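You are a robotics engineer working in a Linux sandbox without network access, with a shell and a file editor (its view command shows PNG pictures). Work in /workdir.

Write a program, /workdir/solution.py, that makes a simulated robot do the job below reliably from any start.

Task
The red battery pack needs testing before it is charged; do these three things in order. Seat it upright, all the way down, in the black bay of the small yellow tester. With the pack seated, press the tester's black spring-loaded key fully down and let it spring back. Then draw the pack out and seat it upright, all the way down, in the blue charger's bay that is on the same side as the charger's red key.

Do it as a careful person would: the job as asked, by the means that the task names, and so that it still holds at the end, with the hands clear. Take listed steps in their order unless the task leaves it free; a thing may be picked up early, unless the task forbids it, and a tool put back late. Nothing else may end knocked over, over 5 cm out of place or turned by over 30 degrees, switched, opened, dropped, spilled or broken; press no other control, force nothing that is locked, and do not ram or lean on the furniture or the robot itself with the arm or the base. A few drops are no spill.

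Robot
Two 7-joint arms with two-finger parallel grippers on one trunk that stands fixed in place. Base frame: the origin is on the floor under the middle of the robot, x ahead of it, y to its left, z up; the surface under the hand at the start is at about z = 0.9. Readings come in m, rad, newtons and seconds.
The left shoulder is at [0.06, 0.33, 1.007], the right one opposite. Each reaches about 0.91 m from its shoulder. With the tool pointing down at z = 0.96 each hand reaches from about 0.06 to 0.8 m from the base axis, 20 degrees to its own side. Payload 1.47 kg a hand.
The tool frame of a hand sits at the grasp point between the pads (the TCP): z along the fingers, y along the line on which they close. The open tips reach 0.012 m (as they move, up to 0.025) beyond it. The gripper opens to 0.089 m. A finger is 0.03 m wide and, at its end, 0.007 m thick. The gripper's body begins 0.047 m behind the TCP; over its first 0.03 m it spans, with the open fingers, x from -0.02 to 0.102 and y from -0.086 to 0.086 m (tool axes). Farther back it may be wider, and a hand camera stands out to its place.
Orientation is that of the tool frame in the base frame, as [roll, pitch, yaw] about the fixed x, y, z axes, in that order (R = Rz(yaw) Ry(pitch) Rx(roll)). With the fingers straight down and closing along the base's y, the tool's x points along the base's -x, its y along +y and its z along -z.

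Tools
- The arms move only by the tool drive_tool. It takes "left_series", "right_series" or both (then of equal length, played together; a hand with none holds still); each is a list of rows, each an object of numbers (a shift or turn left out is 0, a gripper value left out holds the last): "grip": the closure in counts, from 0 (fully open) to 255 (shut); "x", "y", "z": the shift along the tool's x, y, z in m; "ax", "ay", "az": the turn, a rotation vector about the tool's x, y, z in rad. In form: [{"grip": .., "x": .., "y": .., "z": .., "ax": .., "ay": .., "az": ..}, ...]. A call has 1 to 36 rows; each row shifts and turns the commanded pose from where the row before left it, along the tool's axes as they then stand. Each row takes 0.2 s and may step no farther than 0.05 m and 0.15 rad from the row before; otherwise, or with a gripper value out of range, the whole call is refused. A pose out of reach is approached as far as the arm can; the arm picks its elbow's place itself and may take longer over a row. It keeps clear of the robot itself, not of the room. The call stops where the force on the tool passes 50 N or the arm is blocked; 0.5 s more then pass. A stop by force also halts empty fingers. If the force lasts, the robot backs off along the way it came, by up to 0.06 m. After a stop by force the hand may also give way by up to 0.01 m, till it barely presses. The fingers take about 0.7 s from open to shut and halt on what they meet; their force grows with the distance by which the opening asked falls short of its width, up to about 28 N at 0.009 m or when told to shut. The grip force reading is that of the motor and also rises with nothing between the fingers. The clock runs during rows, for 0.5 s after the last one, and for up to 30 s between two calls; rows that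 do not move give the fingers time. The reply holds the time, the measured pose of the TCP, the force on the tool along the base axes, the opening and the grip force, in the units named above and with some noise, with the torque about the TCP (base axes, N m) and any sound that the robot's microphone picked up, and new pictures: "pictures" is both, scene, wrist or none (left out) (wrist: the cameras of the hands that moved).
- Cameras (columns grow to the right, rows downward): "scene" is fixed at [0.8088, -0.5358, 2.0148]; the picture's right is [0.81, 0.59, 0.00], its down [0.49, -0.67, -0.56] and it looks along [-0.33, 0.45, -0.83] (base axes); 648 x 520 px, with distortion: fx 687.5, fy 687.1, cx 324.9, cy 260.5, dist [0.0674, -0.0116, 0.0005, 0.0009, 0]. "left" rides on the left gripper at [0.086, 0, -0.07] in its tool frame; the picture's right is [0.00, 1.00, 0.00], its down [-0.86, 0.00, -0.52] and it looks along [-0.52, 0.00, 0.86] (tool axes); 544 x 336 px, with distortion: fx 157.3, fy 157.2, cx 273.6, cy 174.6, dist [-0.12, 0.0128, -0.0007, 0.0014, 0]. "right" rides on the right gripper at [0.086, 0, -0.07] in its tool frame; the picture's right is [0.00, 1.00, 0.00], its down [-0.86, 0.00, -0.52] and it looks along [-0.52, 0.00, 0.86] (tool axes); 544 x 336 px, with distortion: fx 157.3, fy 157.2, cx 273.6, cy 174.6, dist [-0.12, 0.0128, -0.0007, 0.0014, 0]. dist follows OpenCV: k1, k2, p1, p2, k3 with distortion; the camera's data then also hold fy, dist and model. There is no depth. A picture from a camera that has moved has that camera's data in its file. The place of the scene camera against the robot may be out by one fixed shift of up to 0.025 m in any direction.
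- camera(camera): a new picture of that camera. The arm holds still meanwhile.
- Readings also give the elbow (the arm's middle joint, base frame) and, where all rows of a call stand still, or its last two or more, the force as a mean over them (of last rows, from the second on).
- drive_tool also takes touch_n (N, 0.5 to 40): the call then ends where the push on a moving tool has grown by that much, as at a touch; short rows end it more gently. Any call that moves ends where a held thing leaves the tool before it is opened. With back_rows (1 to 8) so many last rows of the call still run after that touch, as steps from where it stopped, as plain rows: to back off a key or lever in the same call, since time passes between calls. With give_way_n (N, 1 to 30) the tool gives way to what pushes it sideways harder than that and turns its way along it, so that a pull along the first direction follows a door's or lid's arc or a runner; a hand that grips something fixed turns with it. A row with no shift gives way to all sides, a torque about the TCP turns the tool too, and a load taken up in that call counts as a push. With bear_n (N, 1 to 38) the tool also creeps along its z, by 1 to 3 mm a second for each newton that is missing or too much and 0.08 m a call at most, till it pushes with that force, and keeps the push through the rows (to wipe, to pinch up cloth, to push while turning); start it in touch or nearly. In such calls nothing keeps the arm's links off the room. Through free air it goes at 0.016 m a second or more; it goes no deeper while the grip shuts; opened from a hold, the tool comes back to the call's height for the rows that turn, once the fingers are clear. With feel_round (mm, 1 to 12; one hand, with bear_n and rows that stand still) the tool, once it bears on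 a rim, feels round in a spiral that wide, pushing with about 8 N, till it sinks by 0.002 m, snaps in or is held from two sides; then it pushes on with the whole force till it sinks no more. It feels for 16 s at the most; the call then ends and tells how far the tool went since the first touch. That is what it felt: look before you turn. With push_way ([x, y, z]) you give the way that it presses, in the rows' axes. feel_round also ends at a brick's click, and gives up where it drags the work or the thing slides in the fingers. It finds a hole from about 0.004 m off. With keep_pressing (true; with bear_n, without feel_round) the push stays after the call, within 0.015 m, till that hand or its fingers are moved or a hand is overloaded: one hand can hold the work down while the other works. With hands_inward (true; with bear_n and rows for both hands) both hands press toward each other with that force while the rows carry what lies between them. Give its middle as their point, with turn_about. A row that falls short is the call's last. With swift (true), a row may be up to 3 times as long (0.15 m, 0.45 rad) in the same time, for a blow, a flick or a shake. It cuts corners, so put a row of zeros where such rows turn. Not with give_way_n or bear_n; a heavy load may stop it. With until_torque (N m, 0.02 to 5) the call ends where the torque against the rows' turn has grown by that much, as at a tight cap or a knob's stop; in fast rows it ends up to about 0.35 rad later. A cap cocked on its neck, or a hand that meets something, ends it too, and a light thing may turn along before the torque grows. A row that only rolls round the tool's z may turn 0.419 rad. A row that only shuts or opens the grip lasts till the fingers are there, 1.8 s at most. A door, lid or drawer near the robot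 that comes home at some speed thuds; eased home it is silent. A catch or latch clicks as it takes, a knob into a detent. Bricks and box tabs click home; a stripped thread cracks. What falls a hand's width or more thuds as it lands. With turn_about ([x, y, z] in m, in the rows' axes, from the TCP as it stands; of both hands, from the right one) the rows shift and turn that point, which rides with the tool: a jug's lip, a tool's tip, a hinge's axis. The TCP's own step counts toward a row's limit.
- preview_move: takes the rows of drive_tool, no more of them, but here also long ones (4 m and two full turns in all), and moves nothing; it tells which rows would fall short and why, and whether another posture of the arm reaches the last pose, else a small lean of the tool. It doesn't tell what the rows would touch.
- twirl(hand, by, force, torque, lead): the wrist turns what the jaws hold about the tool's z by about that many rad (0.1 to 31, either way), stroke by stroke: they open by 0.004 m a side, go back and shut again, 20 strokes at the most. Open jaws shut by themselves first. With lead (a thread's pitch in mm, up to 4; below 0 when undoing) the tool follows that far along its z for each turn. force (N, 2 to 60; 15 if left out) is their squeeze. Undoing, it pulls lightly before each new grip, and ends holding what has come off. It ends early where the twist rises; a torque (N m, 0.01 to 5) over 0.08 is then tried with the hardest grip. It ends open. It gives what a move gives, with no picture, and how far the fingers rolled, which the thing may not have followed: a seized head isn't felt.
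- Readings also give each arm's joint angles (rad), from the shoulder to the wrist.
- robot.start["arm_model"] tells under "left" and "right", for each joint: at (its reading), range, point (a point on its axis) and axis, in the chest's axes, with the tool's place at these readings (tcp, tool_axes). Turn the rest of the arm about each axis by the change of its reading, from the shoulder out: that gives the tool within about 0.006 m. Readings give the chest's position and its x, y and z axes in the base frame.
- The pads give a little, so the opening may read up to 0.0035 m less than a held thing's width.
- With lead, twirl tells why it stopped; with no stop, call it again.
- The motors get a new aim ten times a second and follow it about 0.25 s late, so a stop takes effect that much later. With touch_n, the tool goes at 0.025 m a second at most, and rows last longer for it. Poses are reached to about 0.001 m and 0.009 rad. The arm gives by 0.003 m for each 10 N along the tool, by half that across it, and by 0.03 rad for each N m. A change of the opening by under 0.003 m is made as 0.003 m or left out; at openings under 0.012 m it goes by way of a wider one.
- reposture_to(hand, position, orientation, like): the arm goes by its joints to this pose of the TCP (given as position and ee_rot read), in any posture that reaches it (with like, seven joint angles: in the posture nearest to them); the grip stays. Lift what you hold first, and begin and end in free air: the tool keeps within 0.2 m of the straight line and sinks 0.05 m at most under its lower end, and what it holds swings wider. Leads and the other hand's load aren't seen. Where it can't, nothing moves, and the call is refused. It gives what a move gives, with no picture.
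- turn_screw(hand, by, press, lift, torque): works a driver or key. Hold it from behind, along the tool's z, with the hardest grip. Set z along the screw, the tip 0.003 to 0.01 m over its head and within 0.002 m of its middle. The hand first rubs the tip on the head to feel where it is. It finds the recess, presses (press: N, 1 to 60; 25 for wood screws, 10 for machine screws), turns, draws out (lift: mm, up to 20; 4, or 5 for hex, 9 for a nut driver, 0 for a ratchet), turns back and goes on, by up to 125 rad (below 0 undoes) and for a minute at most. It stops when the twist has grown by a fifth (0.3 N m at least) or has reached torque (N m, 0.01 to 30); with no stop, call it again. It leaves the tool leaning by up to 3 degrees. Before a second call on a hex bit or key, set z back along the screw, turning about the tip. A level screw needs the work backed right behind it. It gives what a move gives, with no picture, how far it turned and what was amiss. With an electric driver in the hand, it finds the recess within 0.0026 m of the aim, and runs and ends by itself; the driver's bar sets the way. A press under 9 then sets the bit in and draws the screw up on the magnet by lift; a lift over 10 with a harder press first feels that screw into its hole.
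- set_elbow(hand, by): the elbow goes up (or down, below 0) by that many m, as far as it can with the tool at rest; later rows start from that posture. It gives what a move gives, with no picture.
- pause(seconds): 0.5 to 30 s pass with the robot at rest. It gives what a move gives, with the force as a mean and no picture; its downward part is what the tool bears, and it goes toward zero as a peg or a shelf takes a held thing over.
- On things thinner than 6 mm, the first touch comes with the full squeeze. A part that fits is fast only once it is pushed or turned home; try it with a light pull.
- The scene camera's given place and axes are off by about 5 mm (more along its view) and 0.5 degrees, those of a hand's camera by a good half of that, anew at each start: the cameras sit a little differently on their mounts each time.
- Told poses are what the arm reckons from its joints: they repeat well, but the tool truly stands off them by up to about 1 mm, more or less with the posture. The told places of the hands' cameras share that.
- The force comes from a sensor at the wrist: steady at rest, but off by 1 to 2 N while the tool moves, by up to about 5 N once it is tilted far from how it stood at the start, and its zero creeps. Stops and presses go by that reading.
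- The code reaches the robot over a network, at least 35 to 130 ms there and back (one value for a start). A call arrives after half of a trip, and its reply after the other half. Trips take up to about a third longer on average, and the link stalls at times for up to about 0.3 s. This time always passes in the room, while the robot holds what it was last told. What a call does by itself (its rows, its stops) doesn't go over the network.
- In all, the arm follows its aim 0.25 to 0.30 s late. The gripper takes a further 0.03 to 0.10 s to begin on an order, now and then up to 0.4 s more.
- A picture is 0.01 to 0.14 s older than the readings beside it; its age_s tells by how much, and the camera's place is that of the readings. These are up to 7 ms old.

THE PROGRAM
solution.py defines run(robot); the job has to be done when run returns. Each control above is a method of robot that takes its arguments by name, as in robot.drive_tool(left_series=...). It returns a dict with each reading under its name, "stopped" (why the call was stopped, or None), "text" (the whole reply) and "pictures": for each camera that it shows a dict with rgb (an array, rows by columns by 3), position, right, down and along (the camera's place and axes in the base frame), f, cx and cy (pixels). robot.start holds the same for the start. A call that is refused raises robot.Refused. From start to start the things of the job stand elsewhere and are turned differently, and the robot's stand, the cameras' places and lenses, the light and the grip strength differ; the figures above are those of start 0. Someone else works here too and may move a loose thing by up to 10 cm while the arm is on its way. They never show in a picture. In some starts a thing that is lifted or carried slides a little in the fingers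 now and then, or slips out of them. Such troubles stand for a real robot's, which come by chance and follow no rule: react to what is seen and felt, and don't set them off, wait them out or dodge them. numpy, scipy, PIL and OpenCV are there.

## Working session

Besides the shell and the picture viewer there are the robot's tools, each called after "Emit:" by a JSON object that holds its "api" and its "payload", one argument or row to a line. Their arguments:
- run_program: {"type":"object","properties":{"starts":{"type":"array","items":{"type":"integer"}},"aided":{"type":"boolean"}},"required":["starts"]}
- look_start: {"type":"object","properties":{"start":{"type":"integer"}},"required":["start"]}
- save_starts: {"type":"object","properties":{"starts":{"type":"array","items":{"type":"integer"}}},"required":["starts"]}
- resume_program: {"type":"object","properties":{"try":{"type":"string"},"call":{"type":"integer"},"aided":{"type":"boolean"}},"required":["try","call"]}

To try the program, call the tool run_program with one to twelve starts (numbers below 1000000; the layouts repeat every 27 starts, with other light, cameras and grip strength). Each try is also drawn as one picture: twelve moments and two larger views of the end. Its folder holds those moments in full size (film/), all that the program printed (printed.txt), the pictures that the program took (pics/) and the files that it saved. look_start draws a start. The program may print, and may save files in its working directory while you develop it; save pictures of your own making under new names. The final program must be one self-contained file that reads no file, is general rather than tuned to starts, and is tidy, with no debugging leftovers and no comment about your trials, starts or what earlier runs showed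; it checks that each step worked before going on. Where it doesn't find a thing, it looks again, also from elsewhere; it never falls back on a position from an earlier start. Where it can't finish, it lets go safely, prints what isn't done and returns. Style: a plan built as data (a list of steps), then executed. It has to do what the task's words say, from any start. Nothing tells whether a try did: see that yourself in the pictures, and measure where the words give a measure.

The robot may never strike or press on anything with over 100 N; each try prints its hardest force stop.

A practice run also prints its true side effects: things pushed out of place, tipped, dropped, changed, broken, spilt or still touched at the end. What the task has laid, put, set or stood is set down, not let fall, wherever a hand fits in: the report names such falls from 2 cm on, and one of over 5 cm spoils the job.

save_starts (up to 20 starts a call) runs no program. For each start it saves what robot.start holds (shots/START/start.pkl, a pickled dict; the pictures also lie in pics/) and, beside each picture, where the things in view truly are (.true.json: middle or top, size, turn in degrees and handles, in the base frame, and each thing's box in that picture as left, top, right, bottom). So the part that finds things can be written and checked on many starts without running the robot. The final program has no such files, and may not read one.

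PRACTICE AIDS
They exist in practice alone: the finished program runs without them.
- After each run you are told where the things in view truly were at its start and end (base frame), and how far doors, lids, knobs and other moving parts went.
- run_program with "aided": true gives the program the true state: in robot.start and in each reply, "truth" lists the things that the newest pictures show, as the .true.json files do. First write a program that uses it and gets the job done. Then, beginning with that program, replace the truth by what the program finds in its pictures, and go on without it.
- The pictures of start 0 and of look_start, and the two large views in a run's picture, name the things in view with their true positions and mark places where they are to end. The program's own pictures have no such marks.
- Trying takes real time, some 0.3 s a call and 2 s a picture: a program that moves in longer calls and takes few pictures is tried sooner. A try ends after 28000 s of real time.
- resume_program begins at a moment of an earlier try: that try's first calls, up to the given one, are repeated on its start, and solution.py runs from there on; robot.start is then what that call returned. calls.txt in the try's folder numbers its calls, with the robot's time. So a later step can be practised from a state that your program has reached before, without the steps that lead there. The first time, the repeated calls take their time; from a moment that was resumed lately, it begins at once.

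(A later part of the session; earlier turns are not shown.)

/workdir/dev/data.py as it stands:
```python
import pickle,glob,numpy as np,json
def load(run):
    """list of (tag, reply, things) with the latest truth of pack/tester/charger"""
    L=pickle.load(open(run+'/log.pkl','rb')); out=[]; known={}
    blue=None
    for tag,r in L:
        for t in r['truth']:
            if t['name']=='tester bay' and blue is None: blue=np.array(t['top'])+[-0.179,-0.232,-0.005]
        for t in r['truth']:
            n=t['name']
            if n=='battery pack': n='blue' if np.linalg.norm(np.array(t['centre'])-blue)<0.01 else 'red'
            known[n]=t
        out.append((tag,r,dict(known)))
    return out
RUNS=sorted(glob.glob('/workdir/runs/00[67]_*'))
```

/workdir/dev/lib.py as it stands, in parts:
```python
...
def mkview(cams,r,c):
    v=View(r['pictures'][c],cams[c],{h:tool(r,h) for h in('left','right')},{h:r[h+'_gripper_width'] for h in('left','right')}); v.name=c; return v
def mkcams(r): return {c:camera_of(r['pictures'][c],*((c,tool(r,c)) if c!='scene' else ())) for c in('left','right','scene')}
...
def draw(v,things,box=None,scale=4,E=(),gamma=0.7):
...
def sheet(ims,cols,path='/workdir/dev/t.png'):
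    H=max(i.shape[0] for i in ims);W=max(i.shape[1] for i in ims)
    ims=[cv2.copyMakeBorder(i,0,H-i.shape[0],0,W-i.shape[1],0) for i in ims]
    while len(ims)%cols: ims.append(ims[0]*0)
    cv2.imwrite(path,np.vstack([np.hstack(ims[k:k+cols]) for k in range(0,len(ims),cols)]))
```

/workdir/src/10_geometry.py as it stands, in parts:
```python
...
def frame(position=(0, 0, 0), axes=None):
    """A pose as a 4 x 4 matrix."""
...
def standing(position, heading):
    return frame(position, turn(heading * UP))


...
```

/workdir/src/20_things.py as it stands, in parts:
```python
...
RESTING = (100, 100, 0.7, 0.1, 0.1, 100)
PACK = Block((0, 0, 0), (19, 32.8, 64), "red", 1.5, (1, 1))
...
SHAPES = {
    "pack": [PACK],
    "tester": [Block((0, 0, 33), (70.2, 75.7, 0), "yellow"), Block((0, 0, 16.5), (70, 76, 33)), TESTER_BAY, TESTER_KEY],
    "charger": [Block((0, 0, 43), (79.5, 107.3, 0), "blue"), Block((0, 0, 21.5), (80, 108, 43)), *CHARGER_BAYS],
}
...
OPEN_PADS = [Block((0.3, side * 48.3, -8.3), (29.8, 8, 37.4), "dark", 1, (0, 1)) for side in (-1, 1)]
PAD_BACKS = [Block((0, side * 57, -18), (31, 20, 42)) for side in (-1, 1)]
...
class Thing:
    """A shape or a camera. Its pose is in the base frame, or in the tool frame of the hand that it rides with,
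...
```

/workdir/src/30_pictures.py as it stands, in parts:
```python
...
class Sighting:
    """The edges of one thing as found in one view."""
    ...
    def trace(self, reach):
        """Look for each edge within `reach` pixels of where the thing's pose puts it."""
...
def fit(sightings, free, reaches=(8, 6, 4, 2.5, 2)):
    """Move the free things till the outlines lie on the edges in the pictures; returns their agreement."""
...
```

```bash
cd /workdir && cat src/50_arms.py src/60_grasps.py src/70_eyes.py
```

```text
# ---------------------------------------------------------------- moving the arms

SIDES = {"left": 1, "right": -1}
ROWS_PER_CALL = 36
FULLY_OPEN = 89 * MM


class Setback(Exception):
    """Something did not go as it should."""


def leg(start, goal, stride, sweep=0.12, swivel=None):
    """Poses on the straight way to the goal; `swivel` is the turn about the vertical, the short one by default."""
    if swivel is None:
        swivel = wrapped(heading_of(goal) - heading_of(start))
    rest = step_between(standing((0, 0, 0), swivel) @ start, goal)[3:]
    count = int(np.ceil(max(distance(start, goal) / stride, (abs(swivel) + np.linalg.norm(rest)) / sweep, 1)))
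    return [frame(start[:3, 3] + share * (goal - start)[:3, 3],
                  turn(share * swivel * UP) @ start[:3, :3] @ turn(share * rest))
            for share in np.arange(1, count + 1) / count]


def rows_along(poses):
    return [dict(zip(("x", "y", "z", "ax", "ay", "az"), map(float, step_between(first, second))))
            for first, second in zip(poses, poses[1:])]


class Arms:
    """The readings of the two arms and their moves, which raise a Setback where they don't come off."""

    def __init__(self, robot):
        self.robot = robot
        self.readings = dict(robot.start)

    def tool(self, side):
        axes = Rotation.from_euler("xyz", self.readings[f"{side}_ee_rot"]).as_matrix()
        return frame(self.readings[f"{side}_position"], axes)

    def opening(self, side):
        return self.readings[f"{side}_gripper_width"]

    def push(self, side):
        """The upward force on the tool."""
        return self.readings[f"{side}_contact_force"][2]

    def play(self, side, rows, **options):
        """Run the rows; only a touch that was asked for may end them early."""
        for first in range(0, len(rows), ROWS_PER_CALL):
            reply = self.robot.drive_tool(**{f"{side}_series": rows[first:first + ROWS_PER_CALL]}, **options)
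            self.readings.update(reply)
            if reply["stopped"] and "as much as was asked" not in reply["stopped"]:
                raise Setback(reply["stopped"])
            if reply["stopped"]:
                break
        return reply

    def route(self, side, level, goal, then=()):
        """The way up to the level and across to over the goal, if the arm can follow it and go on through `then`."""
        here = self.tool(side)
        start, end = at_least(here, level), at_least(goal, level)
        model = self.robot.start["arm_model"][side]
        wrist = self.readings[f"{side}_joint angles"][-1] * -np.sign(np.dot(model["axis"][-1], model["tool_axes"][2]))
        short = wrapped(heading_of(end) - heading_of(start))
        for swivel in sorted((short, short - np.copysign(2 * np.pi, short)), key=lambda way: abs(wrist + way)):
            sketch = [here, start, *leg(start, end, 0.15, 0.4, swivel), *then]
            if "short" not in self.robot.preview_move(**{f"{side}_series": rows_along(sketch)})["text"]:
                return [here, *leg(here, start, 20 * MM), *leg(start, end, 30 * MM, swivel=swivel)]
        return None

    def fly(self, side, level, goal, then=()):
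        """Go to over the goal, no lower than the level."""
        poses = self.route(side, level, goal, then)
        if poses is None:
            raise Setback(f"the {side} arm finds no way there")
        self.play(side, rows_along(poses))

    def reposture(self, side, goal):
        orientation = Rotation.from_matrix(goal[:3, :3]).as_euler("xyz")
        self.readings.update(self.robot.reposture_to(hand=side, position=goal[:3, 3].tolist(),
                                                     orientation=orientation.tolist()))

    def move(self, side, goal, stride=20 * MM, **options):
        here = self.tool(side)
        return self.play(side, rows_along([here, *leg(here, goal, stride, 0.05)]), **options)

    def feel(self, side, goal, touch=4.0, stride=5 * MM):
        """Go straight and gently toward the goal; whether something was met on the way."""
        return bool(self.move(side, goal, stride, touch_n=touch)["stopped"])

    def settle(self, side, goal, point=(0, 0, 0)):
        """Correct the tool till this point of it stands right over where the goal has it; whether something was met."""
        for _ in range(4):
            if np.linalg.norm((apply(goal, point) - apply(self.tool(side), point))[:2]) < 0.35 * MM:
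                break
            if self.feel(side, goal, stride=2 * MM):
                return True
        return False

    def grip(self, side, opening):
        self.play(side, [{"grip": int(np.clip(255 * (1 - opening / FULLY_OPEN), 0, 255))}])
# ---------------------------------------------------------------- grasps and resting places

PAD_MIDDLE = 5 * MM          # along the fingers from the TCP
PAD_HALF = np.array([15.5, 20]) * MM
GRIP_DEPTH = 12 * MM         # of the pads' middle under the pack's top
FINGER_ROOM = 8 * MM         # between each open pad and the pack
STEEPEST = 62 * DEG          # the most that the fingers lean from straight down

Grasp = namedtuple("Grasp", "tool width")   # the tool's pose in the pack's frame, and the width between the pads


def half_size(attitude):
    """The pack's half measures along the axes of an attitude (one of QUARTER_TURNS, in the pack's frame)."""
    return np.abs(attitude[:3, :3]).T @ PACK.half


def grasp_of(attitude, tilt, ahead=0.0):
    """The grasp from above, for a pack that has the attitude's z upward, closing along the attitude's y."""
    half, axes = half_size(attitude), tool_axes(0, tilt)
    pad_drop = PAD_HALF @ np.abs(axes[2, [0, 2]])
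    middle = np.array([ahead, 0, max(half[2] - GRIP_DEPTH, pad_drop + 5 * MM - half[2])])
    return Grasp(attitude @ frame(middle - PAD_MIDDLE * axes[:, 2], axes), 2 * half[1])


def held_pack(side, in_tool):
    """The pack as it lies once the pads have squared and centred it."""
    closing = np.abs(in_tool[1, :3]).argmax()
    axis = in_tool[:3, closing] * np.sign(in_tool[1, closing])
    pose = frame(in_tool[:3, 3] * (1, 0, 1), turn(np.cross(axis, (0, 1, 0))) @ in_tool[:3, :3])
    along = np.arange(3) == closing
    return Thing([PACK], pose, np.r_[np.where(along, 0.3, (5, 5, 20)), np.where(along, 3, 0.3)], side)


def resting_attitudes(tool_in_pack):
    """The ways in which a pack so held can be set down, upright first and never on its head."""
    def lean(attitude):
        return np.pi - lean_of(inverse(attitude) @ tool_in_pack)

    ways = [attitude for attitude in QUARTER_TURNS
            if (inverse(attitude) @ tool_in_pack)[1, 1] < -0.9 and attitude[2, 2] >= 0 and lean(attitude) < STEEPEST]
    return sorted(ways, key=lambda attitude: (-attitude[2, 2], lean(attitude)))


def rescue_grasps(pose):
    """Grasps for a pack in any pose: first those with which it can be stood up at once."""
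    highest = max((pose @ attitude)[2, 2] for attitude in QUARTER_TURNS)
    ranked = []
    for attitude in (a for a in QUARTER_TURNS if (pose @ a)[2, 2] > highest - 1e-6):
        reach = half_size(attitude)[0] - 18 * MM
        for tilt, ahead in itertools.product((-45, -35, -20, 0, 20, 35, 50), {0.0, max(reach, 0), min(-reach, 0)}):
            grasp = grasp_of(attitude, tilt * DEG, ahead)
            for rest in resting_attitudes(grasp.tool):
                hand = hand_points(inverse(rest) @ grasp.tool, grasp.width)
                if hand[:, 2].min() > 4 * MM - half_size(rest)[2]:
                    effort = -10 * rest[2, 2] + abs(tilt - 20) / 100 + 20 * abs(ahead) + 20 * abs(grasp.width - 0.03)
                    ranked.append((effort, grasp))
                    break
    return [grasp for _, grasp in sorted(ranked, key=lambda entry: entry[0])]


def hand_points(tool, opening):
    return apply(tool, np.vstack([block.points(12 * MM) for block in hand_blocks(opening)]))


def clearance(points, things, heights):
    """The least gap between the points and the known things, or what may stand on the bench."""
    ground = look_up(heights[..., None].repeat(GRID_SHAPE[2], 2), points * (1, 1, 0) + GRID_CORNER * UP)
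    gaps = [(points[:, 2] - np.maximum(ground, BENCH_Z)).min()]
    gaps += [block.gap(apply(inverse(thing.pose), points)).min() for thing in things for block in thing.blocks]
    return min(gaps)


def bare_spots(views, near):
    """Places on the bench with nothing round them, the nearest to a point first."""
    spots = GRID[30:100:5, 50:171:5, 0].reshape(-1, 3) - CELL / 2 * UP
    patch = Block((0, 0, 0), (90, 90, 0)).points(3 * MM)
    bare = np.max([np.percentile(sample(view.maps["bench"], view.project(spots[:, None] + patch)), 1, axis=1)
                   for view in views], axis=0)
    spots = spots[bare > 0.5]
    return spots[np.argsort(np.linalg.norm(spots - near, axis=1))]
# ---------------------------------------------------------------- keeping track of the things

SURE = 0.55   # the least agreement with the pictures at which a pose is believed


def seat_in(device, bay):
    """The pose of the pack when it is all the way down in this bay."""
    return device.pose @ frame(bay.centre + (bay.half[2] - BAY_DEPTH + PACK.half[2]) * UP)


class Eyes:
    """Takes pictures and keeps the poses of the cameras and the things in step with them."""

    def __init__(self, arms):
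        self.arms = arms
        pictures = arms.robot.start["pictures"]
        self.cameras = {side: camera_of(pictures[side], side, arms.tool(side)) for side in SIDES}
        self.cameras["scene"] = camera_of(pictures["scene"])
        self.first_views = self.views_of(pictures)
        self.things = {}

    def views_of(self, pictures):
        tools = {side: self.arms.tool(side) for side in SIDES}
        openings = {side: self.arms.opening(side) for side in SIDES}
        return [View(pictures[name], camera, tools, openings)
                for name, camera in self.cameras.items() if name in pictures]

    def look(self, side, scene=False):
        """The view of this hand's camera once the arm is at rest, and after it that of the scene camera."""
        reply = self.arms.play(side, [{}, {}], pictures="both" if scene else "wrist")
        return self.views_of({name: reply["pictures"][name] for name in [side] + ["scene"] * scene})

    def sightings(self, name, thing, views):
        others = [other for key, other in self.things.items() if key != name]
        return [Sighting(view, thing, others + ([] if thing.hand and thing.hand == view.camera.hand else view.hands))
                for view in views]

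    def true_up_on_pads(self, view):
        """Fit a hand camera to the open pads in its view."""
        side = view.camera.hand
        pads = Sighting(view, Thing(OPEN_PADS, frame(), hand=side), [Thing(PAD_BACKS, frame(), hand=side)])
        if fit([pads], [view.camera], (14, 10, 6, 3, 2)) < SURE:
            view.camera.pose = view.camera.guess
            raise Setback(f"the {side} camera does not show its fingers clearly")
        return pads

    def true_up_on_things(self, views, pads):
        """Fit the cameras and the things together; the scene camera is first aimed at the things."""
        def all_sightings(some):
            return [sighting for name, thing in self.things.items() for sighting in self.sightings(name, thing, some)]

        scenes = [view for view in views if not view.camera.hand]
        aim_scene_camera(scenes[0], self.things.values())
        fit(all_sightings(scenes), [self.cameras["scene"]], (4, 3, 2))
        fit(pads + all_sightings(views), [*self.cameras.values(), *self.things.values()], (3, 2, 2))

    def seats(self):
        return [seat_in(self.things[name], bay) for name, bays in (("tester", [TESTER_BAY]), ("charger", CHARGER_BAYS))
                if name in self.things for bay in bays]

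    def search(self, name, views):
        """Find the thing anywhere on the bench; whether it was."""
        poses = likely_poses(name, views, 12 if name == "pack" else 5) + (self.seats() if name == "pack" else [])
        trials = [Thing(SHAPES[name], pose, FREE if name == "pack" else RESTING) for pose in poses]
        scores = [fit(self.sightings(name, trial, views), [trial], (5, 4, 3, 2)) for trial in trials]
        if max(scores, default=0) < SURE:
            return False
        self.things[name] = trials[int(np.argmax(scores))]
        if name == "pack":
            self.assume_pack(self.things[name].pose)
            self.track(name, views)
        return True

    def assume_pack(self, pose):
        """Take the free pack to be about there; if that is on end on the bench or in a bay, it stands true."""
        end = np.diag([1.0, np.sign(pose[2, 2]), np.sign(pose[2, 2]), 1.0])
        levels = [BENCH_Z + PACK.half[2]] + [seat[2, 3] for seat in self.seats() if distance(seat, pose) < 8 * MM]
        if abs(pose[2, 2]) > np.cos(9 * DEG) and abs(pose[2, 3] - levels[-1]) < 6 * MM:
            upright = standing([*pose[:2, 3], levels[-1]], heading_of(pose @ end))
            self.things["pack"] = Thing([PACK], upright @ end, RESTING)
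        else:
            self.things["pack"] = Thing([PACK], pose, (5, 5, 5, 3, 3, 3))

    def track(self, name, views):
        """Refine the pose of a thing that is still about where it was; whether it is."""
        thing = self.things[name]
        before = thing.pose
        if fit(self.sightings(name, thing, views), [thing], (6, 4, 3, 2)) < SURE:
            thing.pose = before
            return False
        return True

    def track_held(self, views):
        """Find how the pack now lies between the pads, where it may have slid down; whether it shows clearly."""
        pack = self.things["pack"]
        down = -views[0].tools[pack.hand][2, :3]
        trials = [Thing([PACK], pack.guess, pack.spread / np.repeat([MM, DEG], 3), pack.hand) for _ in range(4)]
        scores = []
        for index, trial in enumerate(trials):
            trial.pose = shifted(pack.guess, 8 * MM * index * down)
            scores.append(fit(self.sightings("pack", trial, views), [trial], (6, 4, 3, 2)) - 0.02 * index)
        if max(scores) >= 0.45:
            pack.pose = trials[int(np.argmax(scores))].pose
        return max(scores) >= 0.45
```

```bash
cd /workdir && cat src/80_worker.py src/90_plan.py build.sh dev/tail.py
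```

```text
# ---------------------------------------------------------------- the skills

TRAVEL_Z = 1.065   # the TCP crosses the bench no lower than this
CARRY_Z = 1.005    # and what it holds no lower than this
LOOK_Z = 1.01      # the TCP's height for a close look with the fingers straight down
SURVEY_PLACES = ((0.48, 0.15, 1.12), (0.38, 0.22, 1.14), (0.58, 0.12, 1.15))
PARKING_PLACE = (0.30, 0.42, 1.18)
SEATING_TILTS = (25, 35, 46, 54)
PROBES = ((0, 0), (0, 0), (2.2, 0), (-2.2, 0), (4.4, 0), (-4.4, 0), (0, 2), (0, -2))   # mm, to find a missed bay
PAD_CORNER = np.array([-13.5, 0, 25]) * MM   # the point of the shut fingers that presses the key
KEY_FORCE = 9.0                              # N, well over what the key's spring takes


class Worker:
    """The skills that the plan is made of."""

    def __init__(self, robot):
        self.arms = Arms(robot)
        self.eyes = Eyes(self.arms)
        self.things = self.eyes.things
        self.side = "left"
        self.bays = {"tester": TESTER_BAY}
        self.views = []           # those that show the bench as it now is
        self.trued_up = False

    # -- getting about

    def holding(self):
        return "pack" in self.things and self.things["pack"].hand is not None

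    def level(self):
        """The height at which the working hand clears everything, with what it holds."""
        if not self.holding():
            return TRAVEL_Z
        return max(TRAVEL_Z, CARRY_Z + np.linalg.norm(apply(self.things["pack"].pose, PACK.vertices), axis=1).max())

    def reaches(self, *poses):
        return self.arms.route(self.side, self.level(), poses[0], poses) is not None

    def fly(self, goal, *then):
        self.arms.fly(self.side, self.level(), goal, then)

    def rise(self):
        self.arms.move(self.side, at_least(self.arms.tool(self.side), self.level()))

    def withdraw(self, side, place, tilt):
        """Take an empty hand to a place on its own side, if need be by a change of posture."""
        goal = frame(np.array(place) * (1, SIDES[side], 1), tool_axes(0, tilt))
        if distance(self.arms.tool(side), goal) < 10 * MM:
            return
        try:
            self.arms.fly(side, TRAVEL_Z + 40 * MM, goal)
        except Setback:
            self.arms.move(side, at_least(self.arms.tool(side), TRAVEL_Z + 0.1))
            self.arms.reposture(side, at_least(goal, TRAVEL_Z + 0.1))

    def use(self, side):
        """Make this the working hand, with the other out of its way."""
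        self.side = side
        self.withdraw(next(other for other in SIDES if other != side), PARKING_PLACE, 0)

    def sides_for(self, *poses):
        return sorted(SIDES, key=lambda side: -SIDES[side] * sum(pose[1, 3] for pose in poses))

    # -- looking

    def survey(self):
        """Find the tester, the charger and the pack, from other places too where one doesn't show."""
        self.things.clear()
        self.views = [] if self.trued_up else self.eyes.first_views[:]
        for place in SURVEY_PLACES:
            order = sorted(SIDES, key=lambda side: side != self.side)
            for side in order:
                self.withdraw(side, place, 30 * DEG)
                self.arms.grip(side, FULLY_OPEN)
            fresh = self.eyes.look(order[0]) + self.eyes.look(order[1], scene=True)
            self.views += fresh
            pads = [] if self.trued_up else [self.eyes.true_up_on_pads(view) for view in fresh[:2]]
            views = [view for view in self.views if self.trued_up or view.camera.hand]
            if all([name in self.things or self.eyes.search(name, views) for name in ("tester", "charger", "pack")]):
                self.bays["charger"] = self.bays.get("charger") or red_key_bay(views, self.things["charger"])
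                if self.bays["charger"]:
                    if not self.trued_up:
                        self.eyes.true_up_on_things(self.views, pads)
                        self.trued_up = True
                    return
        missing = [name for name in SHAPES if name not in self.things]
        raise Setback(f"the {missing[0]} is not to be seen" if missing else "the charger's red key is not to be seen")

    def look_at(self, name, scene=False):
        """Take a new look at a free thing, which has to be about where it was."""
        views = self.eyes.look(self.side, scene)
        if not self.eyes.track(name, views):
            raise Setback(f"the {name} is no longer where it was")
        return views

    def study_pack(self):
        """Look at the pack's label from close by, to learn its top and its poles."""
        pose = self.things["pack"].pose
        faces = sorted((pose[:3, 0], -pose[:3, 0]), key=lambda normal: -normal @ (0.3, 0, 1))
        top = max(LOOK_Z, apply(pose, PACK.vertices)[:, 2].max() + 45 * MM)
        for tilt, normal in itertools.product((0, 30 * DEG), faces):
            heading = np.arctan2(normal[1], normal[0] + 0.1)
            goal = frame([*pose[:2, 3], top], tool_axes(heading, tilt))
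            if normal[2] > -0.5 and self.reaches(goal):
                self.fly(goal, goal)
                self.arms.feel(self.side, goal)
                views = self.eyes.look(self.side, scene=True)
                self.views += views
                if not self.things["pack"].spread[2] < MM:
                    self.eyes.search("pack", self.views)
                if not self.eyes.track("pack", views[:1]):
                    raise Setback("the pack is no longer where it was")
                pose = read_label(views[0], self.things["pack"].pose)
                if pose is not None:
                    self.eyes.assume_pack(pose)
                    return
                pose = self.things["pack"].pose
        raise Setback("the pack's label can't be read")

    def seat_of(self, name):
        return seat_in(self.things[name], self.bays[name])

    def is_seated(self, name):
        pack, seat = self.things["pack"], self.seat_of(name)
        return not pack.hand and distance(pack.pose, seat) < 5 * MM and abs(pack.pose[2, 2]) > np.cos(5 * DEG)

    # -- handling the pack

    def has_room(self, tool, opening, heights):
        things = [thing for thing in self.things.values() if not thing.hand]
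        return clearance(hand_points(tool, opening), things, heights) > 2 * MM

    def can_take(self, grasp, heights):
        tool = self.things["pack"].pose @ grasp.tool
        return self.has_room(tool, grasp.width + 2 * FINGER_ROOM, heights) and self.reaches(at_least(tool, TRAVEL_Z), tool)

    def take(self, grasp):
        """Grip the pack and lift it clear."""
        def tool():
            return self.things["pack"].pose @ grasp.tool

        self.fly(tool(), tool())
        self.arms.grip(self.side, grasp.width + 2 * FINGER_ROOM)
        self.look_at("pack")
        self.arms.move(self.side, at_least(tool(), self.arms.tool(self.side)[2, 3]))
        self.arms.feel(self.side, tool())
        if distance(self.arms.tool(self.side), tool()) > 7 * MM:
            raise Setback("the fingers met something on the way down to the pack")
        self.look_at("pack")
        self.arms.settle(self.side, at_least(tool(), self.arms.tool(self.side)[2, 3] - 2 * MM))
        self.arms.grip(self.side, 0)
        if abs(self.arms.opening(self.side) - grasp.width) > 4 * MM:
            self.arms.grip(self.side, grasp.width + 2 * FINGER_ROOM)
            raise Setback("the fingers did not close on the pack")
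        self.things["pack"] = held_pack(self.side, inverse(self.arms.tool(self.side)) @ self.things["pack"].pose)
        self.rise()
        self.look_at_hold()

    def look_at_hold(self, scene=False):
        """Check that the pack is still in the hand, and see how it lies there."""
        views = self.eyes.look(self.side, scene)
        if self.arms.opening(self.side) < 12 * MM:
            raise Setback("the pack has slipped out")
        self.eyes.track_held(views)
        return views

    def release(self):
        pose = self.arms.tool(self.side) @ self.things["pack"].pose
        self.arms.grip(self.side, self.arms.opening(self.side) + 2 * FINGER_ROOM)
        self.eyes.assume_pack(pose)
        self.rise()

    def set_down(self):
        """Put the held pack on a bare spot of the bench, upright if the grasp allows it."""
        self.rise()
        views = self.views + self.look_at_hold(scene=True)
        heights = clutter_heights(views, [thing for thing in self.things.values() if not thing.hand])
        in_tool = self.things["pack"].pose
        spots = bare_spots(views, self.arms.tool(self.side)[:3, 3] * (0.8, 1, 1) + (0, 0.05 * SIDES[self.side], 0))
        for attitude, spot in itertools.product(resting_attitudes(inverse(in_tool)), spots[:24:3]):
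            poses = [standing(spot + half_size(attitude)[2] * UP, heading * DEG) @ inverse(attitude)
                     for heading in range(0, 360, 45)]
            for pose in sorted(poses, key=lambda p: -min(p[0, 0], (p @ inverse(in_tool))[0, 2] + 0.3)):
                tool = pose @ inverse(in_tool)
                if (self.has_room(tool, self.arms.opening(self.side) + 2 * FINGER_ROOM, heights)
                        and self.reaches(at_least(tool, self.level()), tool)):
                    self.fly(tool, tool)
                    self.look_at_hold()
                    if not self.arms.feel(self.side, raised(tool, 8 * MM)):
                        self.arms.feel(self.side, raised(tool, -10 * MM), stride=2 * MM)
                    self.release()
                    return
        raise Setback("there is no spot within reach for the pack")

    def fetch(self, name):
        """Take the pack so that it can go into this device's bay. A fallen or ill-placed pack is first stood well."""
        sides = self.sides_for(self.things["pack"].pose, self.seat_of(name))
        if self.is_seated("tester"):
            self.eyes.assume_pack(self.seat_of("tester"))
        else:
            self.use(sides[0])
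            self.study_pack()
        heights = clutter_heights(self.views, self.things.values())
        if lean_of(self.things["pack"].pose) < 20 * DEG:
            for side in sides:
                self.use(side)
                for grasp in (grasp_of(frame(), tilt * DEG) for tilt in SEATING_TILTS):
                    seated = self.seat_of(name) @ grasp.tool
                    farthest = shifted(at_least(seated, TRAVEL_Z + 20 * MM), (10 * MM, 0, 0))
                    if self.reaches(farthest, seated) and self.can_take(grasp, heights):
                        self.take(grasp)
                        return
        grasps = rescue_grasps(self.things["pack"].pose)
        for side in self.sides_for(self.things["pack"].pose):
            self.use(side)
            for grasp in grasps:
                if self.can_take(grasp, heights):
                    self.take(grasp)
                    self.set_down()
                    raise Setback("the pack had to be stood up anew")
        raise Setback("the hands can't get at the pack")

    def insert(self, name):
        """Lower the held pack into the device's bay till it meets the floor."""
        def tool(height, aside=(0, 0)):
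            return self.seat_of(name) @ frame([*np.array(aside) * MM, height]) @ inverse(self.things["pack"].pose)

        def height():
            return (self.arms.tool(self.side) @ self.things["pack"].pose)[2, 3] - self.seat_of(name)[2, 3]

        def look():
            views = self.look_at_hold(scene=True)
            if not (self.eyes.track(name, views[:1]) or self.eyes.search(name, views)):
                raise Setback(f"the {name} is no longer to be seen")

        for aside in ((-60, 0), (0, 0), (0, 0), (0, 0)):
            self.fly(tool(0, aside), tool(0) if aside == (0, 0) else at_least(tool(0), self.level()))
            look()
            if np.linalg.norm((self.arms.tool(self.side) - tool(0))[:2, 3]) < 8 * MM:
                break
        foot = apply(self.things["pack"].pose, -PACK.half[2] * UP)
        self.arms.feel(self.side, tool(BAY_DEPTH + 12 * MM))
        for aside in PROBES:
            if height() < BAY_DEPTH + 8 * MM:
                self.arms.move(self.side, raised(self.arms.tool(self.side), BAY_DEPTH + 10 * MM - height()))
            look()
            above = tool(BAY_DEPTH + 5 * MM, aside)
            if self.arms.feel(self.side, above, stride=2 * MM) or self.arms.settle(self.side, above, foot):
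                continue
            for touch in (3.5, 7.0):
                met = self.arms.feel(self.side, raised(self.arms.tool(self.side), -height() - 8 * MM), touch, 2 * MM)
                if height() < 3 * MM and met:
                    return
                if height() > BAY_DEPTH - 3 * MM:
                    break
        raise Setback(f"the pack does not go down in the {name}'s bay")

    def check_seated(self, name):
        """Look from above whether the free pack stands upright and all the way down in the device's bay."""
        views = self.look_at(name)
        self.things["pack"] = Thing([PACK], self.things["pack"].pose, (10, 10, 10, 1, 1, 10))
        if not (self.eyes.track("pack", views) and self.is_seated(name)):
            raise Setback(f"the pack is not seated in the {name}")
        self.eyes.assume_pack(self.things["pack"].pose)

    # -- the steps

    def seat(self, name):
        if not self.is_seated(name):
            self.fetch(name)
            self.insert(name)
            self.release()
            self.check_seated(name)

    def press_key(self):
        """Press the tester's key with a corner of the shut fingers till it clicks and stops, and let it up."""
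        def tool(heading, tilt):
            top = TESTER_KEY.centre + TESTER_KEY.half[2] * UP
            return self.things["tester"].pose @ frame(top, tool_axes(heading * DEG, tilt * DEG)) @ frame(-PAD_CORNER)

        self.seat("tester")
        for side, way in itertools.product(self.sides_for(self.seat_of("tester"), self.arms.tool(self.side)),
                                           ((-15, 30), (-15, 45), (90, 30))):
            self.use(side)
            if self.reaches(at_least(tool(*way), TRAVEL_Z), tool(*way)):
                break
        self.fly(tool(*way), tool(*way))
        self.arms.grip(self.side, 0)
        self.check_seated("tester")
        above = raised(tool(*way), 6 * MM)
        self.arms.move(self.side, at_least(above, self.arms.tool(self.side)[2, 3]))
        if self.arms.feel(self.side, above) or self.arms.settle(self.side, above, PAD_CORNER):
            raise Setback("the fingers met something on the way down to the key")
        rest = self.arms.push(self.side)
        sounds = [self.arms.move(self.side, raised(above, -16 * MM), 2 * MM, touch_n=5).get("heard")]
        for _ in range(6):
            if self.arms.push(self.side) - rest < KEY_FORCE:
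                sounds.append(self.arms.move(self.side, raised(self.arms.tool(self.side), -3 * MM), 1.5 * MM).get("heard"))
        down = "click" in str(sounds) and self.arms.push(self.side) - rest >= KEY_FORCE
        self.arms.move(self.side, raised(self.arms.tool(self.side), 20 * MM), 4 * MM)
        self.rise()
        if not down:
            raise Setback("the key did not go fully down")
        self.check_seated("tester")

    def clear_hands(self):
        """Set down what is held, and take the working hand up and away."""
        self.arms.play(self.side, [{}])
        if self.holding() and self.arms.opening(self.side) > 12 * MM:
            self.set_down()
        self.things.pop("pack", None)
        self.rise()
        self.withdraw(self.side, SURVEY_PLACES[0], 30 * DEG)
# ---------------------------------------------------------------- the plan

Step = namedtuple("Step", "words skill arguments")

PLAN = [
    Step("find the pack, the tester and the charger", Worker.survey, ()),
    Step("seat the pack in the tester", Worker.seat, ("tester",)),
    Step("press the tester's key", Worker.press_key, ()),
    Step("seat the pack in the charger, on the side of its red key", Worker.seat, ("charger",)),
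    Step("clear the hands", Worker.clear_hands, ()),
]
ATTEMPTS = 10


def carry_out(step, worker, robot):
    """Do the step; after a setback clear the hands, look again and begin it anew. Whether it was done."""
    for attempt in range(ATTEMPTS):
        try:
            if attempt:
                worker.clear_hands()
                worker.survey()
            step.skill(worker, *step.arguments)
            return True
        except (Setback, robot.Refused) as setback:
            print(f"Setback ({step.words}): {setback}")
    return False


def run(robot):
    worker = Worker(robot)
    for index, step in enumerate(PLAN):
        if not carry_out(step, worker, robot):
            worker.clear_hands()
            print("Not done: " + "; ".join(left.words for left in PLAN[index:]))
            return
    print("Done: the pack is tested and seated in the charger.")
#!/bin/bash
# build.sh [dev [hookfile]] : concatenates src into solution.py
cd /workdir
python3 - "$@" <<'P'
import glob,sys
parts=[open(f).read().strip('\n') for f in sorted(glob.glob('src/*.py'))]
s=parts[0]+'\n\n'+'\n\n\n'.join(parts[1:])+'\n'
if len(sys.argv)>2: s+=open(sys.argv[2]).read()
if len(sys.argv)>1: s+=open('dev/tail.py').read()
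compile(s,'solution.py','exec'); open('solution.py','w').write(s); print(len(s.splitlines()),'lines')
P


# ---- development recorder (not part of the final program)
import pickle as _pickle, time as _time, traceback as _tb, sys as _sys
_TEST = globals().get('_TEST', {})
class _Rec:
    def __init__(s, robot):
        s.r, s.start, s.Refused, s.log = robot, robot.start, robot.Refused, [('start', {}, robot.start, '')]
        s.f = open('notes.txt', 'w'); s.worker = None; s.t = 0
    def note(s, *a): print(f'[{len(s.log)} {s.t}]', *a, file=s.f, flush=True)
    def __getattr__(s, name):
        def call(**kw):
            fr = _sys._getframe(1); names = []
            while fr: names.append(fr.f_code.co_name); fr = fr.f_back
            where = '>'.join(n for n in names[:names.index('carry_out') if 'carry_out' in names else 4][::-1] if n not in ('play', '<genexpr>', '<listcomp>'))
            if _TEST.get('hook'): kw = _TEST['hook'](s, name, where, kw) or kw
            try: rep = getattr(s.r, name)(**kw)
            except s.Refused as e:
                s.log.append((name, kw, str(e), where)); s.note(where, 'REFUSED', e); raise
            s.log.append((name, kw, rep, where)); s.t = rep.get('time', s.t)
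            if name == 'preview_move':
                if 'short' in rep['text']: s.note(where, rep['text'][:170])
            else:
                h = 'left' if 'left_series' in kw or kw.get('hand') == 'left' else 'right'
                s.note(where, h[0], np.round(np.array(rep[h + '_position']) * 1000, 1), 'F', rep[h + '_contact_force'], 'w', rep[h + '_gripper_width'], 'q7', rep[h + '_joint angles'][6], rep.get('heard') or '', (rep['stopped'] or '')[:70])
            return rep
        return call
_run, _fit = run, fit
def run(robot):
    rec = _Rec(robot)
    def spy(name):
        f = getattr(Eyes, name)
        def g(self, *a):
            rec.worker = self; del best[:]
            out = f(self, *a); n = a[0] if isinstance(a[0], str) else 'pack'; t = self.things.get(n)
            if t is not None:
                p = self.arms.tool(t.hand) @ t.pose if t.hand else t.pose
                tr = [x for x in rec.log[-1][2].get('truth', []) if x['name'] == 'battery pack' and np.linalg.norm(np.array(x['centre']) - p[:3, 3]) < 0.04] if n == 'pack' else []
                rec.note('   ', name, n, out, np.round(sorted(best)[::-1][:3], 2), np.round(p[:3, 3] * 1000, 1), round(heading_of(p) / DEG, 1), 'lean', round(lean_of(p) / DEG, 1), 'slid ' + str(np.round(step_between(t.guess, t.pose)[[0, 2, 4]] / [MM, MM, DEG], 1)) if t.hand else '', *[('TRUE', x['centre'], x['yaw'], x['tilt']) for x in tr])
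            else: rec.note('   ', name, n, out, np.round(sorted(best)[::-1][:3], 2))
            return out
        setattr(Eyes, name, g)
    best = []
    def fit2(*a): best.append(_fit(*a)); return best[-1]
    globals()['fit'] = fit2
    for n in ('search', 'track', 'track_held'): spy(n)
    try: _run(rec)
    except Exception: rec.note(_tb.format_exc()); print('CRASH', _tb.format_exc()[-400:])
    finally: _pickle.dump(rec.log, open('log2.pkl', 'wb'))
```

```bash
cd /workdir && ls runs/008_start0 runs/008_start0/pics | head -80; cat dev/lib.py
```

```text
runs/008_start0:
calls.txt
film
film.png
log2.pkl
notes.txt
pics
printed.txt
solution.py

runs/008_start0/pics:
000_left.json
000_left.png
000_right.json
000_right.png
000_scene.json
000_scene.png
009_left.json
009_left.png
010_right.json
010_right.png
010_scene.json
010_scene.png
019_right.json
019_right.png
019_scene.json
019_scene.png
026_right.json
026_right.png
030_right.json
030_right.png
034_right.json
034_right.png
039_right.json
039_right.png
039_scene.json
039_scene.png
042_right.json
042_right.png
042_scene.json
042_scene.png
044_right.json
044_right.png
044_scene.json
044_scene.png
054_right.json
054_right.png
063_left.json
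063_left.png
073_left.json
073_left.png
075_right.json
075_right.png
075_scene.json
075_scene.png
083_left.json
083_left.png
097_left.json
097_left.png
108_left.json
108_left.png
109_right.json
109_right.png
109_scene.json
109_scene.png
117_left.json
117_left.png
131_left.json
131_left.png
137_left.json
137_left.png
141_left.json
141_left.png
145_left.json
145_left.png
148_left.json
148_left.png
148_scene.json
148_scene.png
151_left.json
import glob,sys,time
for _f in sorted(glob.glob('/workdir/src/*.py')): exec(compile(open(_f).read(),_f,'exec'))
from data import *
np.set_printoptions(precision=2,suppress=True,linewidth=200)
SC=np.repeat([MM,DEG],3)
def tool(r,h): return frame(r[h+'_position'],Rotation.from_euler('xyz',r[h+'_ee_rot']).as_matrix())
def mkview(cams,r,c):
    v=View(r['pictures'][c],cams[c],{h:tool(r,h) for h in('left','right')},{h:r[h+'_gripper_width'] for h in('left','right')}); v.name=c; return v
def mkcams(r): return {c:camera_of(r['pictures'][c],*((c,tool(r,c)) if c!='scene' else ())) for c in('left','right','scene')}
def true_poses(k):
    def dev(t,off):
        hd=(t['yaw']+90)*DEG; p=np.array(t['top'])-turn(hd*UP)@off; p[2]=0.9; return standing(p,hd)
    t=k['red']
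    return {'tester':dev(k['tester bay'],[.014,.012,0]),'charger':dev(k['charger right bay'],[.008,-.026,0]),'pack':standing(t['centre'],(t['yaw']+90)*DEG)}
def true_things(k): return {n:Thing(SHAPES[n],p,RESTING) for n,p in true_poses(k).items()}
def draw(v,things,box=None,scale=4,E=(),gamma=0.7):
    im=cv2.resize((255*(v.rgb[:,:,::-1]/255)**gamma).astype(np.uint8),None,fx=scale,fy=scale,interpolation=cv2.INTER_CUBIC); allp=[]
    for t in things:
        for b in t.blocks:
            if not b.colour: continue
            pts,px,n=v.outline(b,v.place(t))
            for q in px:
                if np.isfinite(q).all(): cv2.circle(im,tuple(((q+.5)*scale).astype(int)),1,(255,255,255),-1); allp.append(q)
    for e in E:
        for q in e.pixels: cv2.circle(im,tuple(((q+.5)*scale).astype(int)),1,(0,255,0),-1)
    if box:
        box=np.array([box,box]) if np.isscalar(box) else np.array(box)
        c=np.mean(allp,0) if allp else np.array([270,170]); x,y=np.clip(c-box/2,0,np.array(v.rgb.shape[1::-1])-box).astype(int)
        im=im[y*scale:(y+box[1])*scale,x*scale:(x+box[0])*scale]
    return np.ascontiguousarray(im)
def label(im,t): cv2.putText(im,str(t),(3,14),0,0.5,(0,255,255),1); return im
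def sheet(ims,cols,path='/workdir/dev/t.png'):
    H=max(i.shape[0] for i in ims);W=max(i.shape[1] for i in ims)
    ims=[cv2.copyMakeBorder(i,0,H-i.shape[0],0,W-i.shape[1],0) for i in ims]
    while len(ims)%cols: ims.append(ims[0]*0)
    cv2.imwrite(path,np.vstack([np.hstack(ims[k:k+cols]) for k in range(0,len(ims),cols)]))
```

View /workdir/runs/008_start0/film.png

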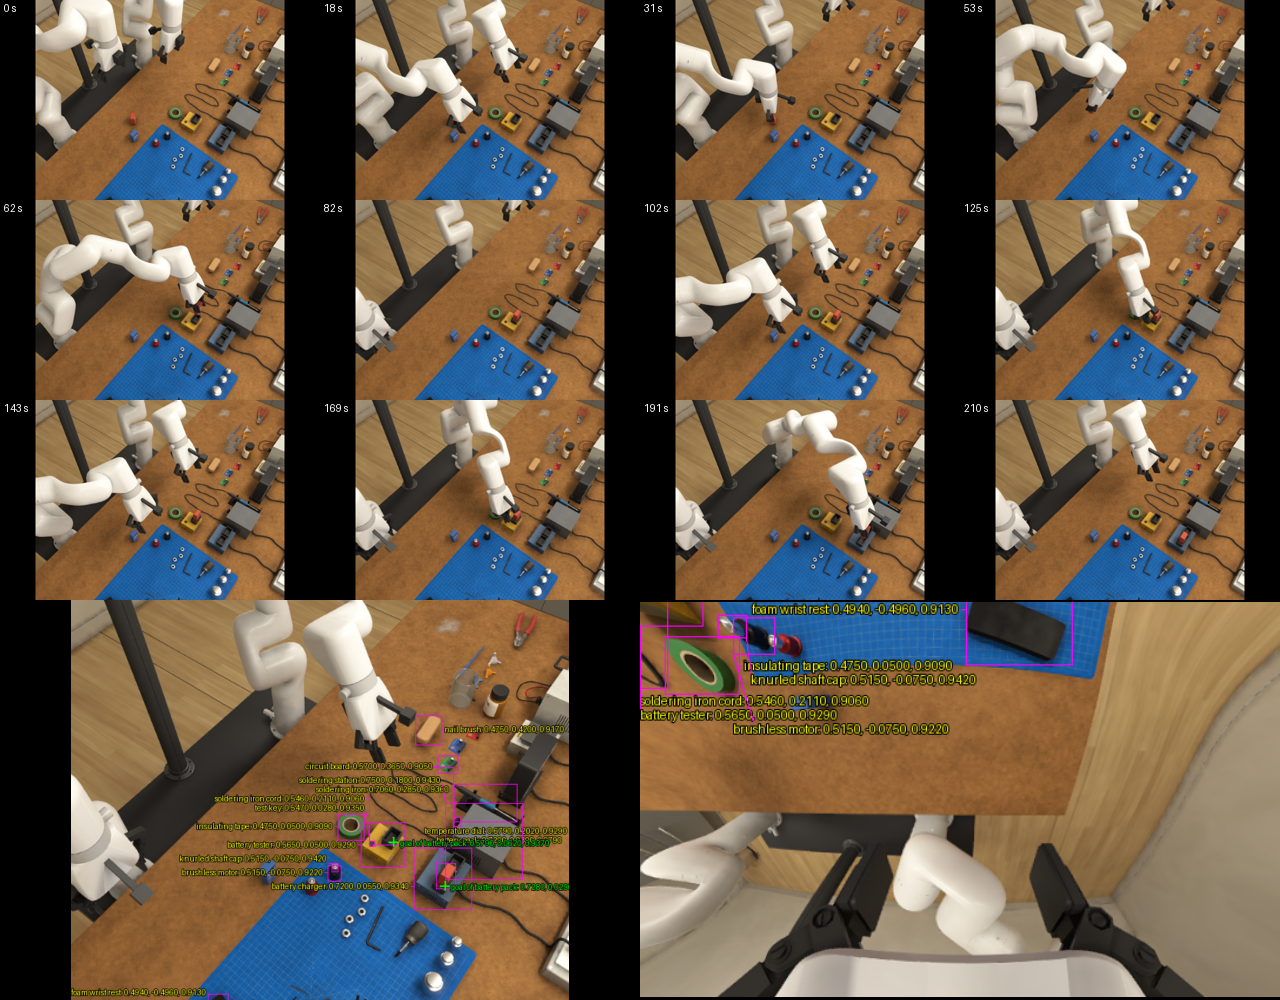

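```bash
cd /workdir/dev && cat data.py | head -30; cat > u1.py <<'E'
from lib import *
import pickle
log=pickle.load(open('/workdir/runs/008_start0/log2.pkl','rb'))
st=log[0][2]; cams=mkcams(st)
for i,c in((7,'left'),(8,'right')):
    v=mkview(cams,log[i][2],c); pads=Sighting(v,Thing(OPEN_PADS,frame(),hand=c),[Thing(PAD_BACKS,frame(),hand=c)]); print(fit([pads],[v.camera],(14,10,6,3,2)))
ims=[]
for i,c in((45,'right'),(52,'left'),(116,'left'),(139,'left')):
    r=log[i][2]; v=mkview(cams,r,c)
    T=Thing(SHAPES['tester'],standing([.565,.05,.9],0),RESTING); C=Thing(SHAPES['charger'],standing([.72,.055,.9],0),RESTING)
    P=Thing([PACK],standing([.579,.063,.969] if i<130 else [.729,.03,.979],0),(10,10,10,1,1,10))
    s=Sighting(v,P,[T,C]+v.hands); s.trace(3)
    ims.append(draw(v,[P],box=100,scale=6,E=[s]))
sheet(ims,2)
E
OMP_NUM_THREADS=1 python3 u1.py
```

```text
import pickle,glob,numpy as np,json
def load(run):
    """list of (tag, reply, things) with the latest truth of pack/tester/charger"""
    L=pickle.load(open(run+'/log.pkl','rb')); out=[]; known={}
    blue=None
    for tag,r in L:
        for t in r['truth']:
            if t['name']=='tester bay' and blue is None: blue=np.array(t['top'])+[-0.179,-0.232,-0.005]
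        for t in r['truth']:
            n=t['name']
            if n=='battery pack': n='blue' if np.linalg.norm(np.array(t['centre'])-blue)<0.01 else 'red'
            known[n]=t
        out.append((tag,r,dict(known)))
    return out
RUNS=sorted(glob.glob('/workdir/runs/00[67]_*'))
0.9223300970873787
0.954954954954955
```

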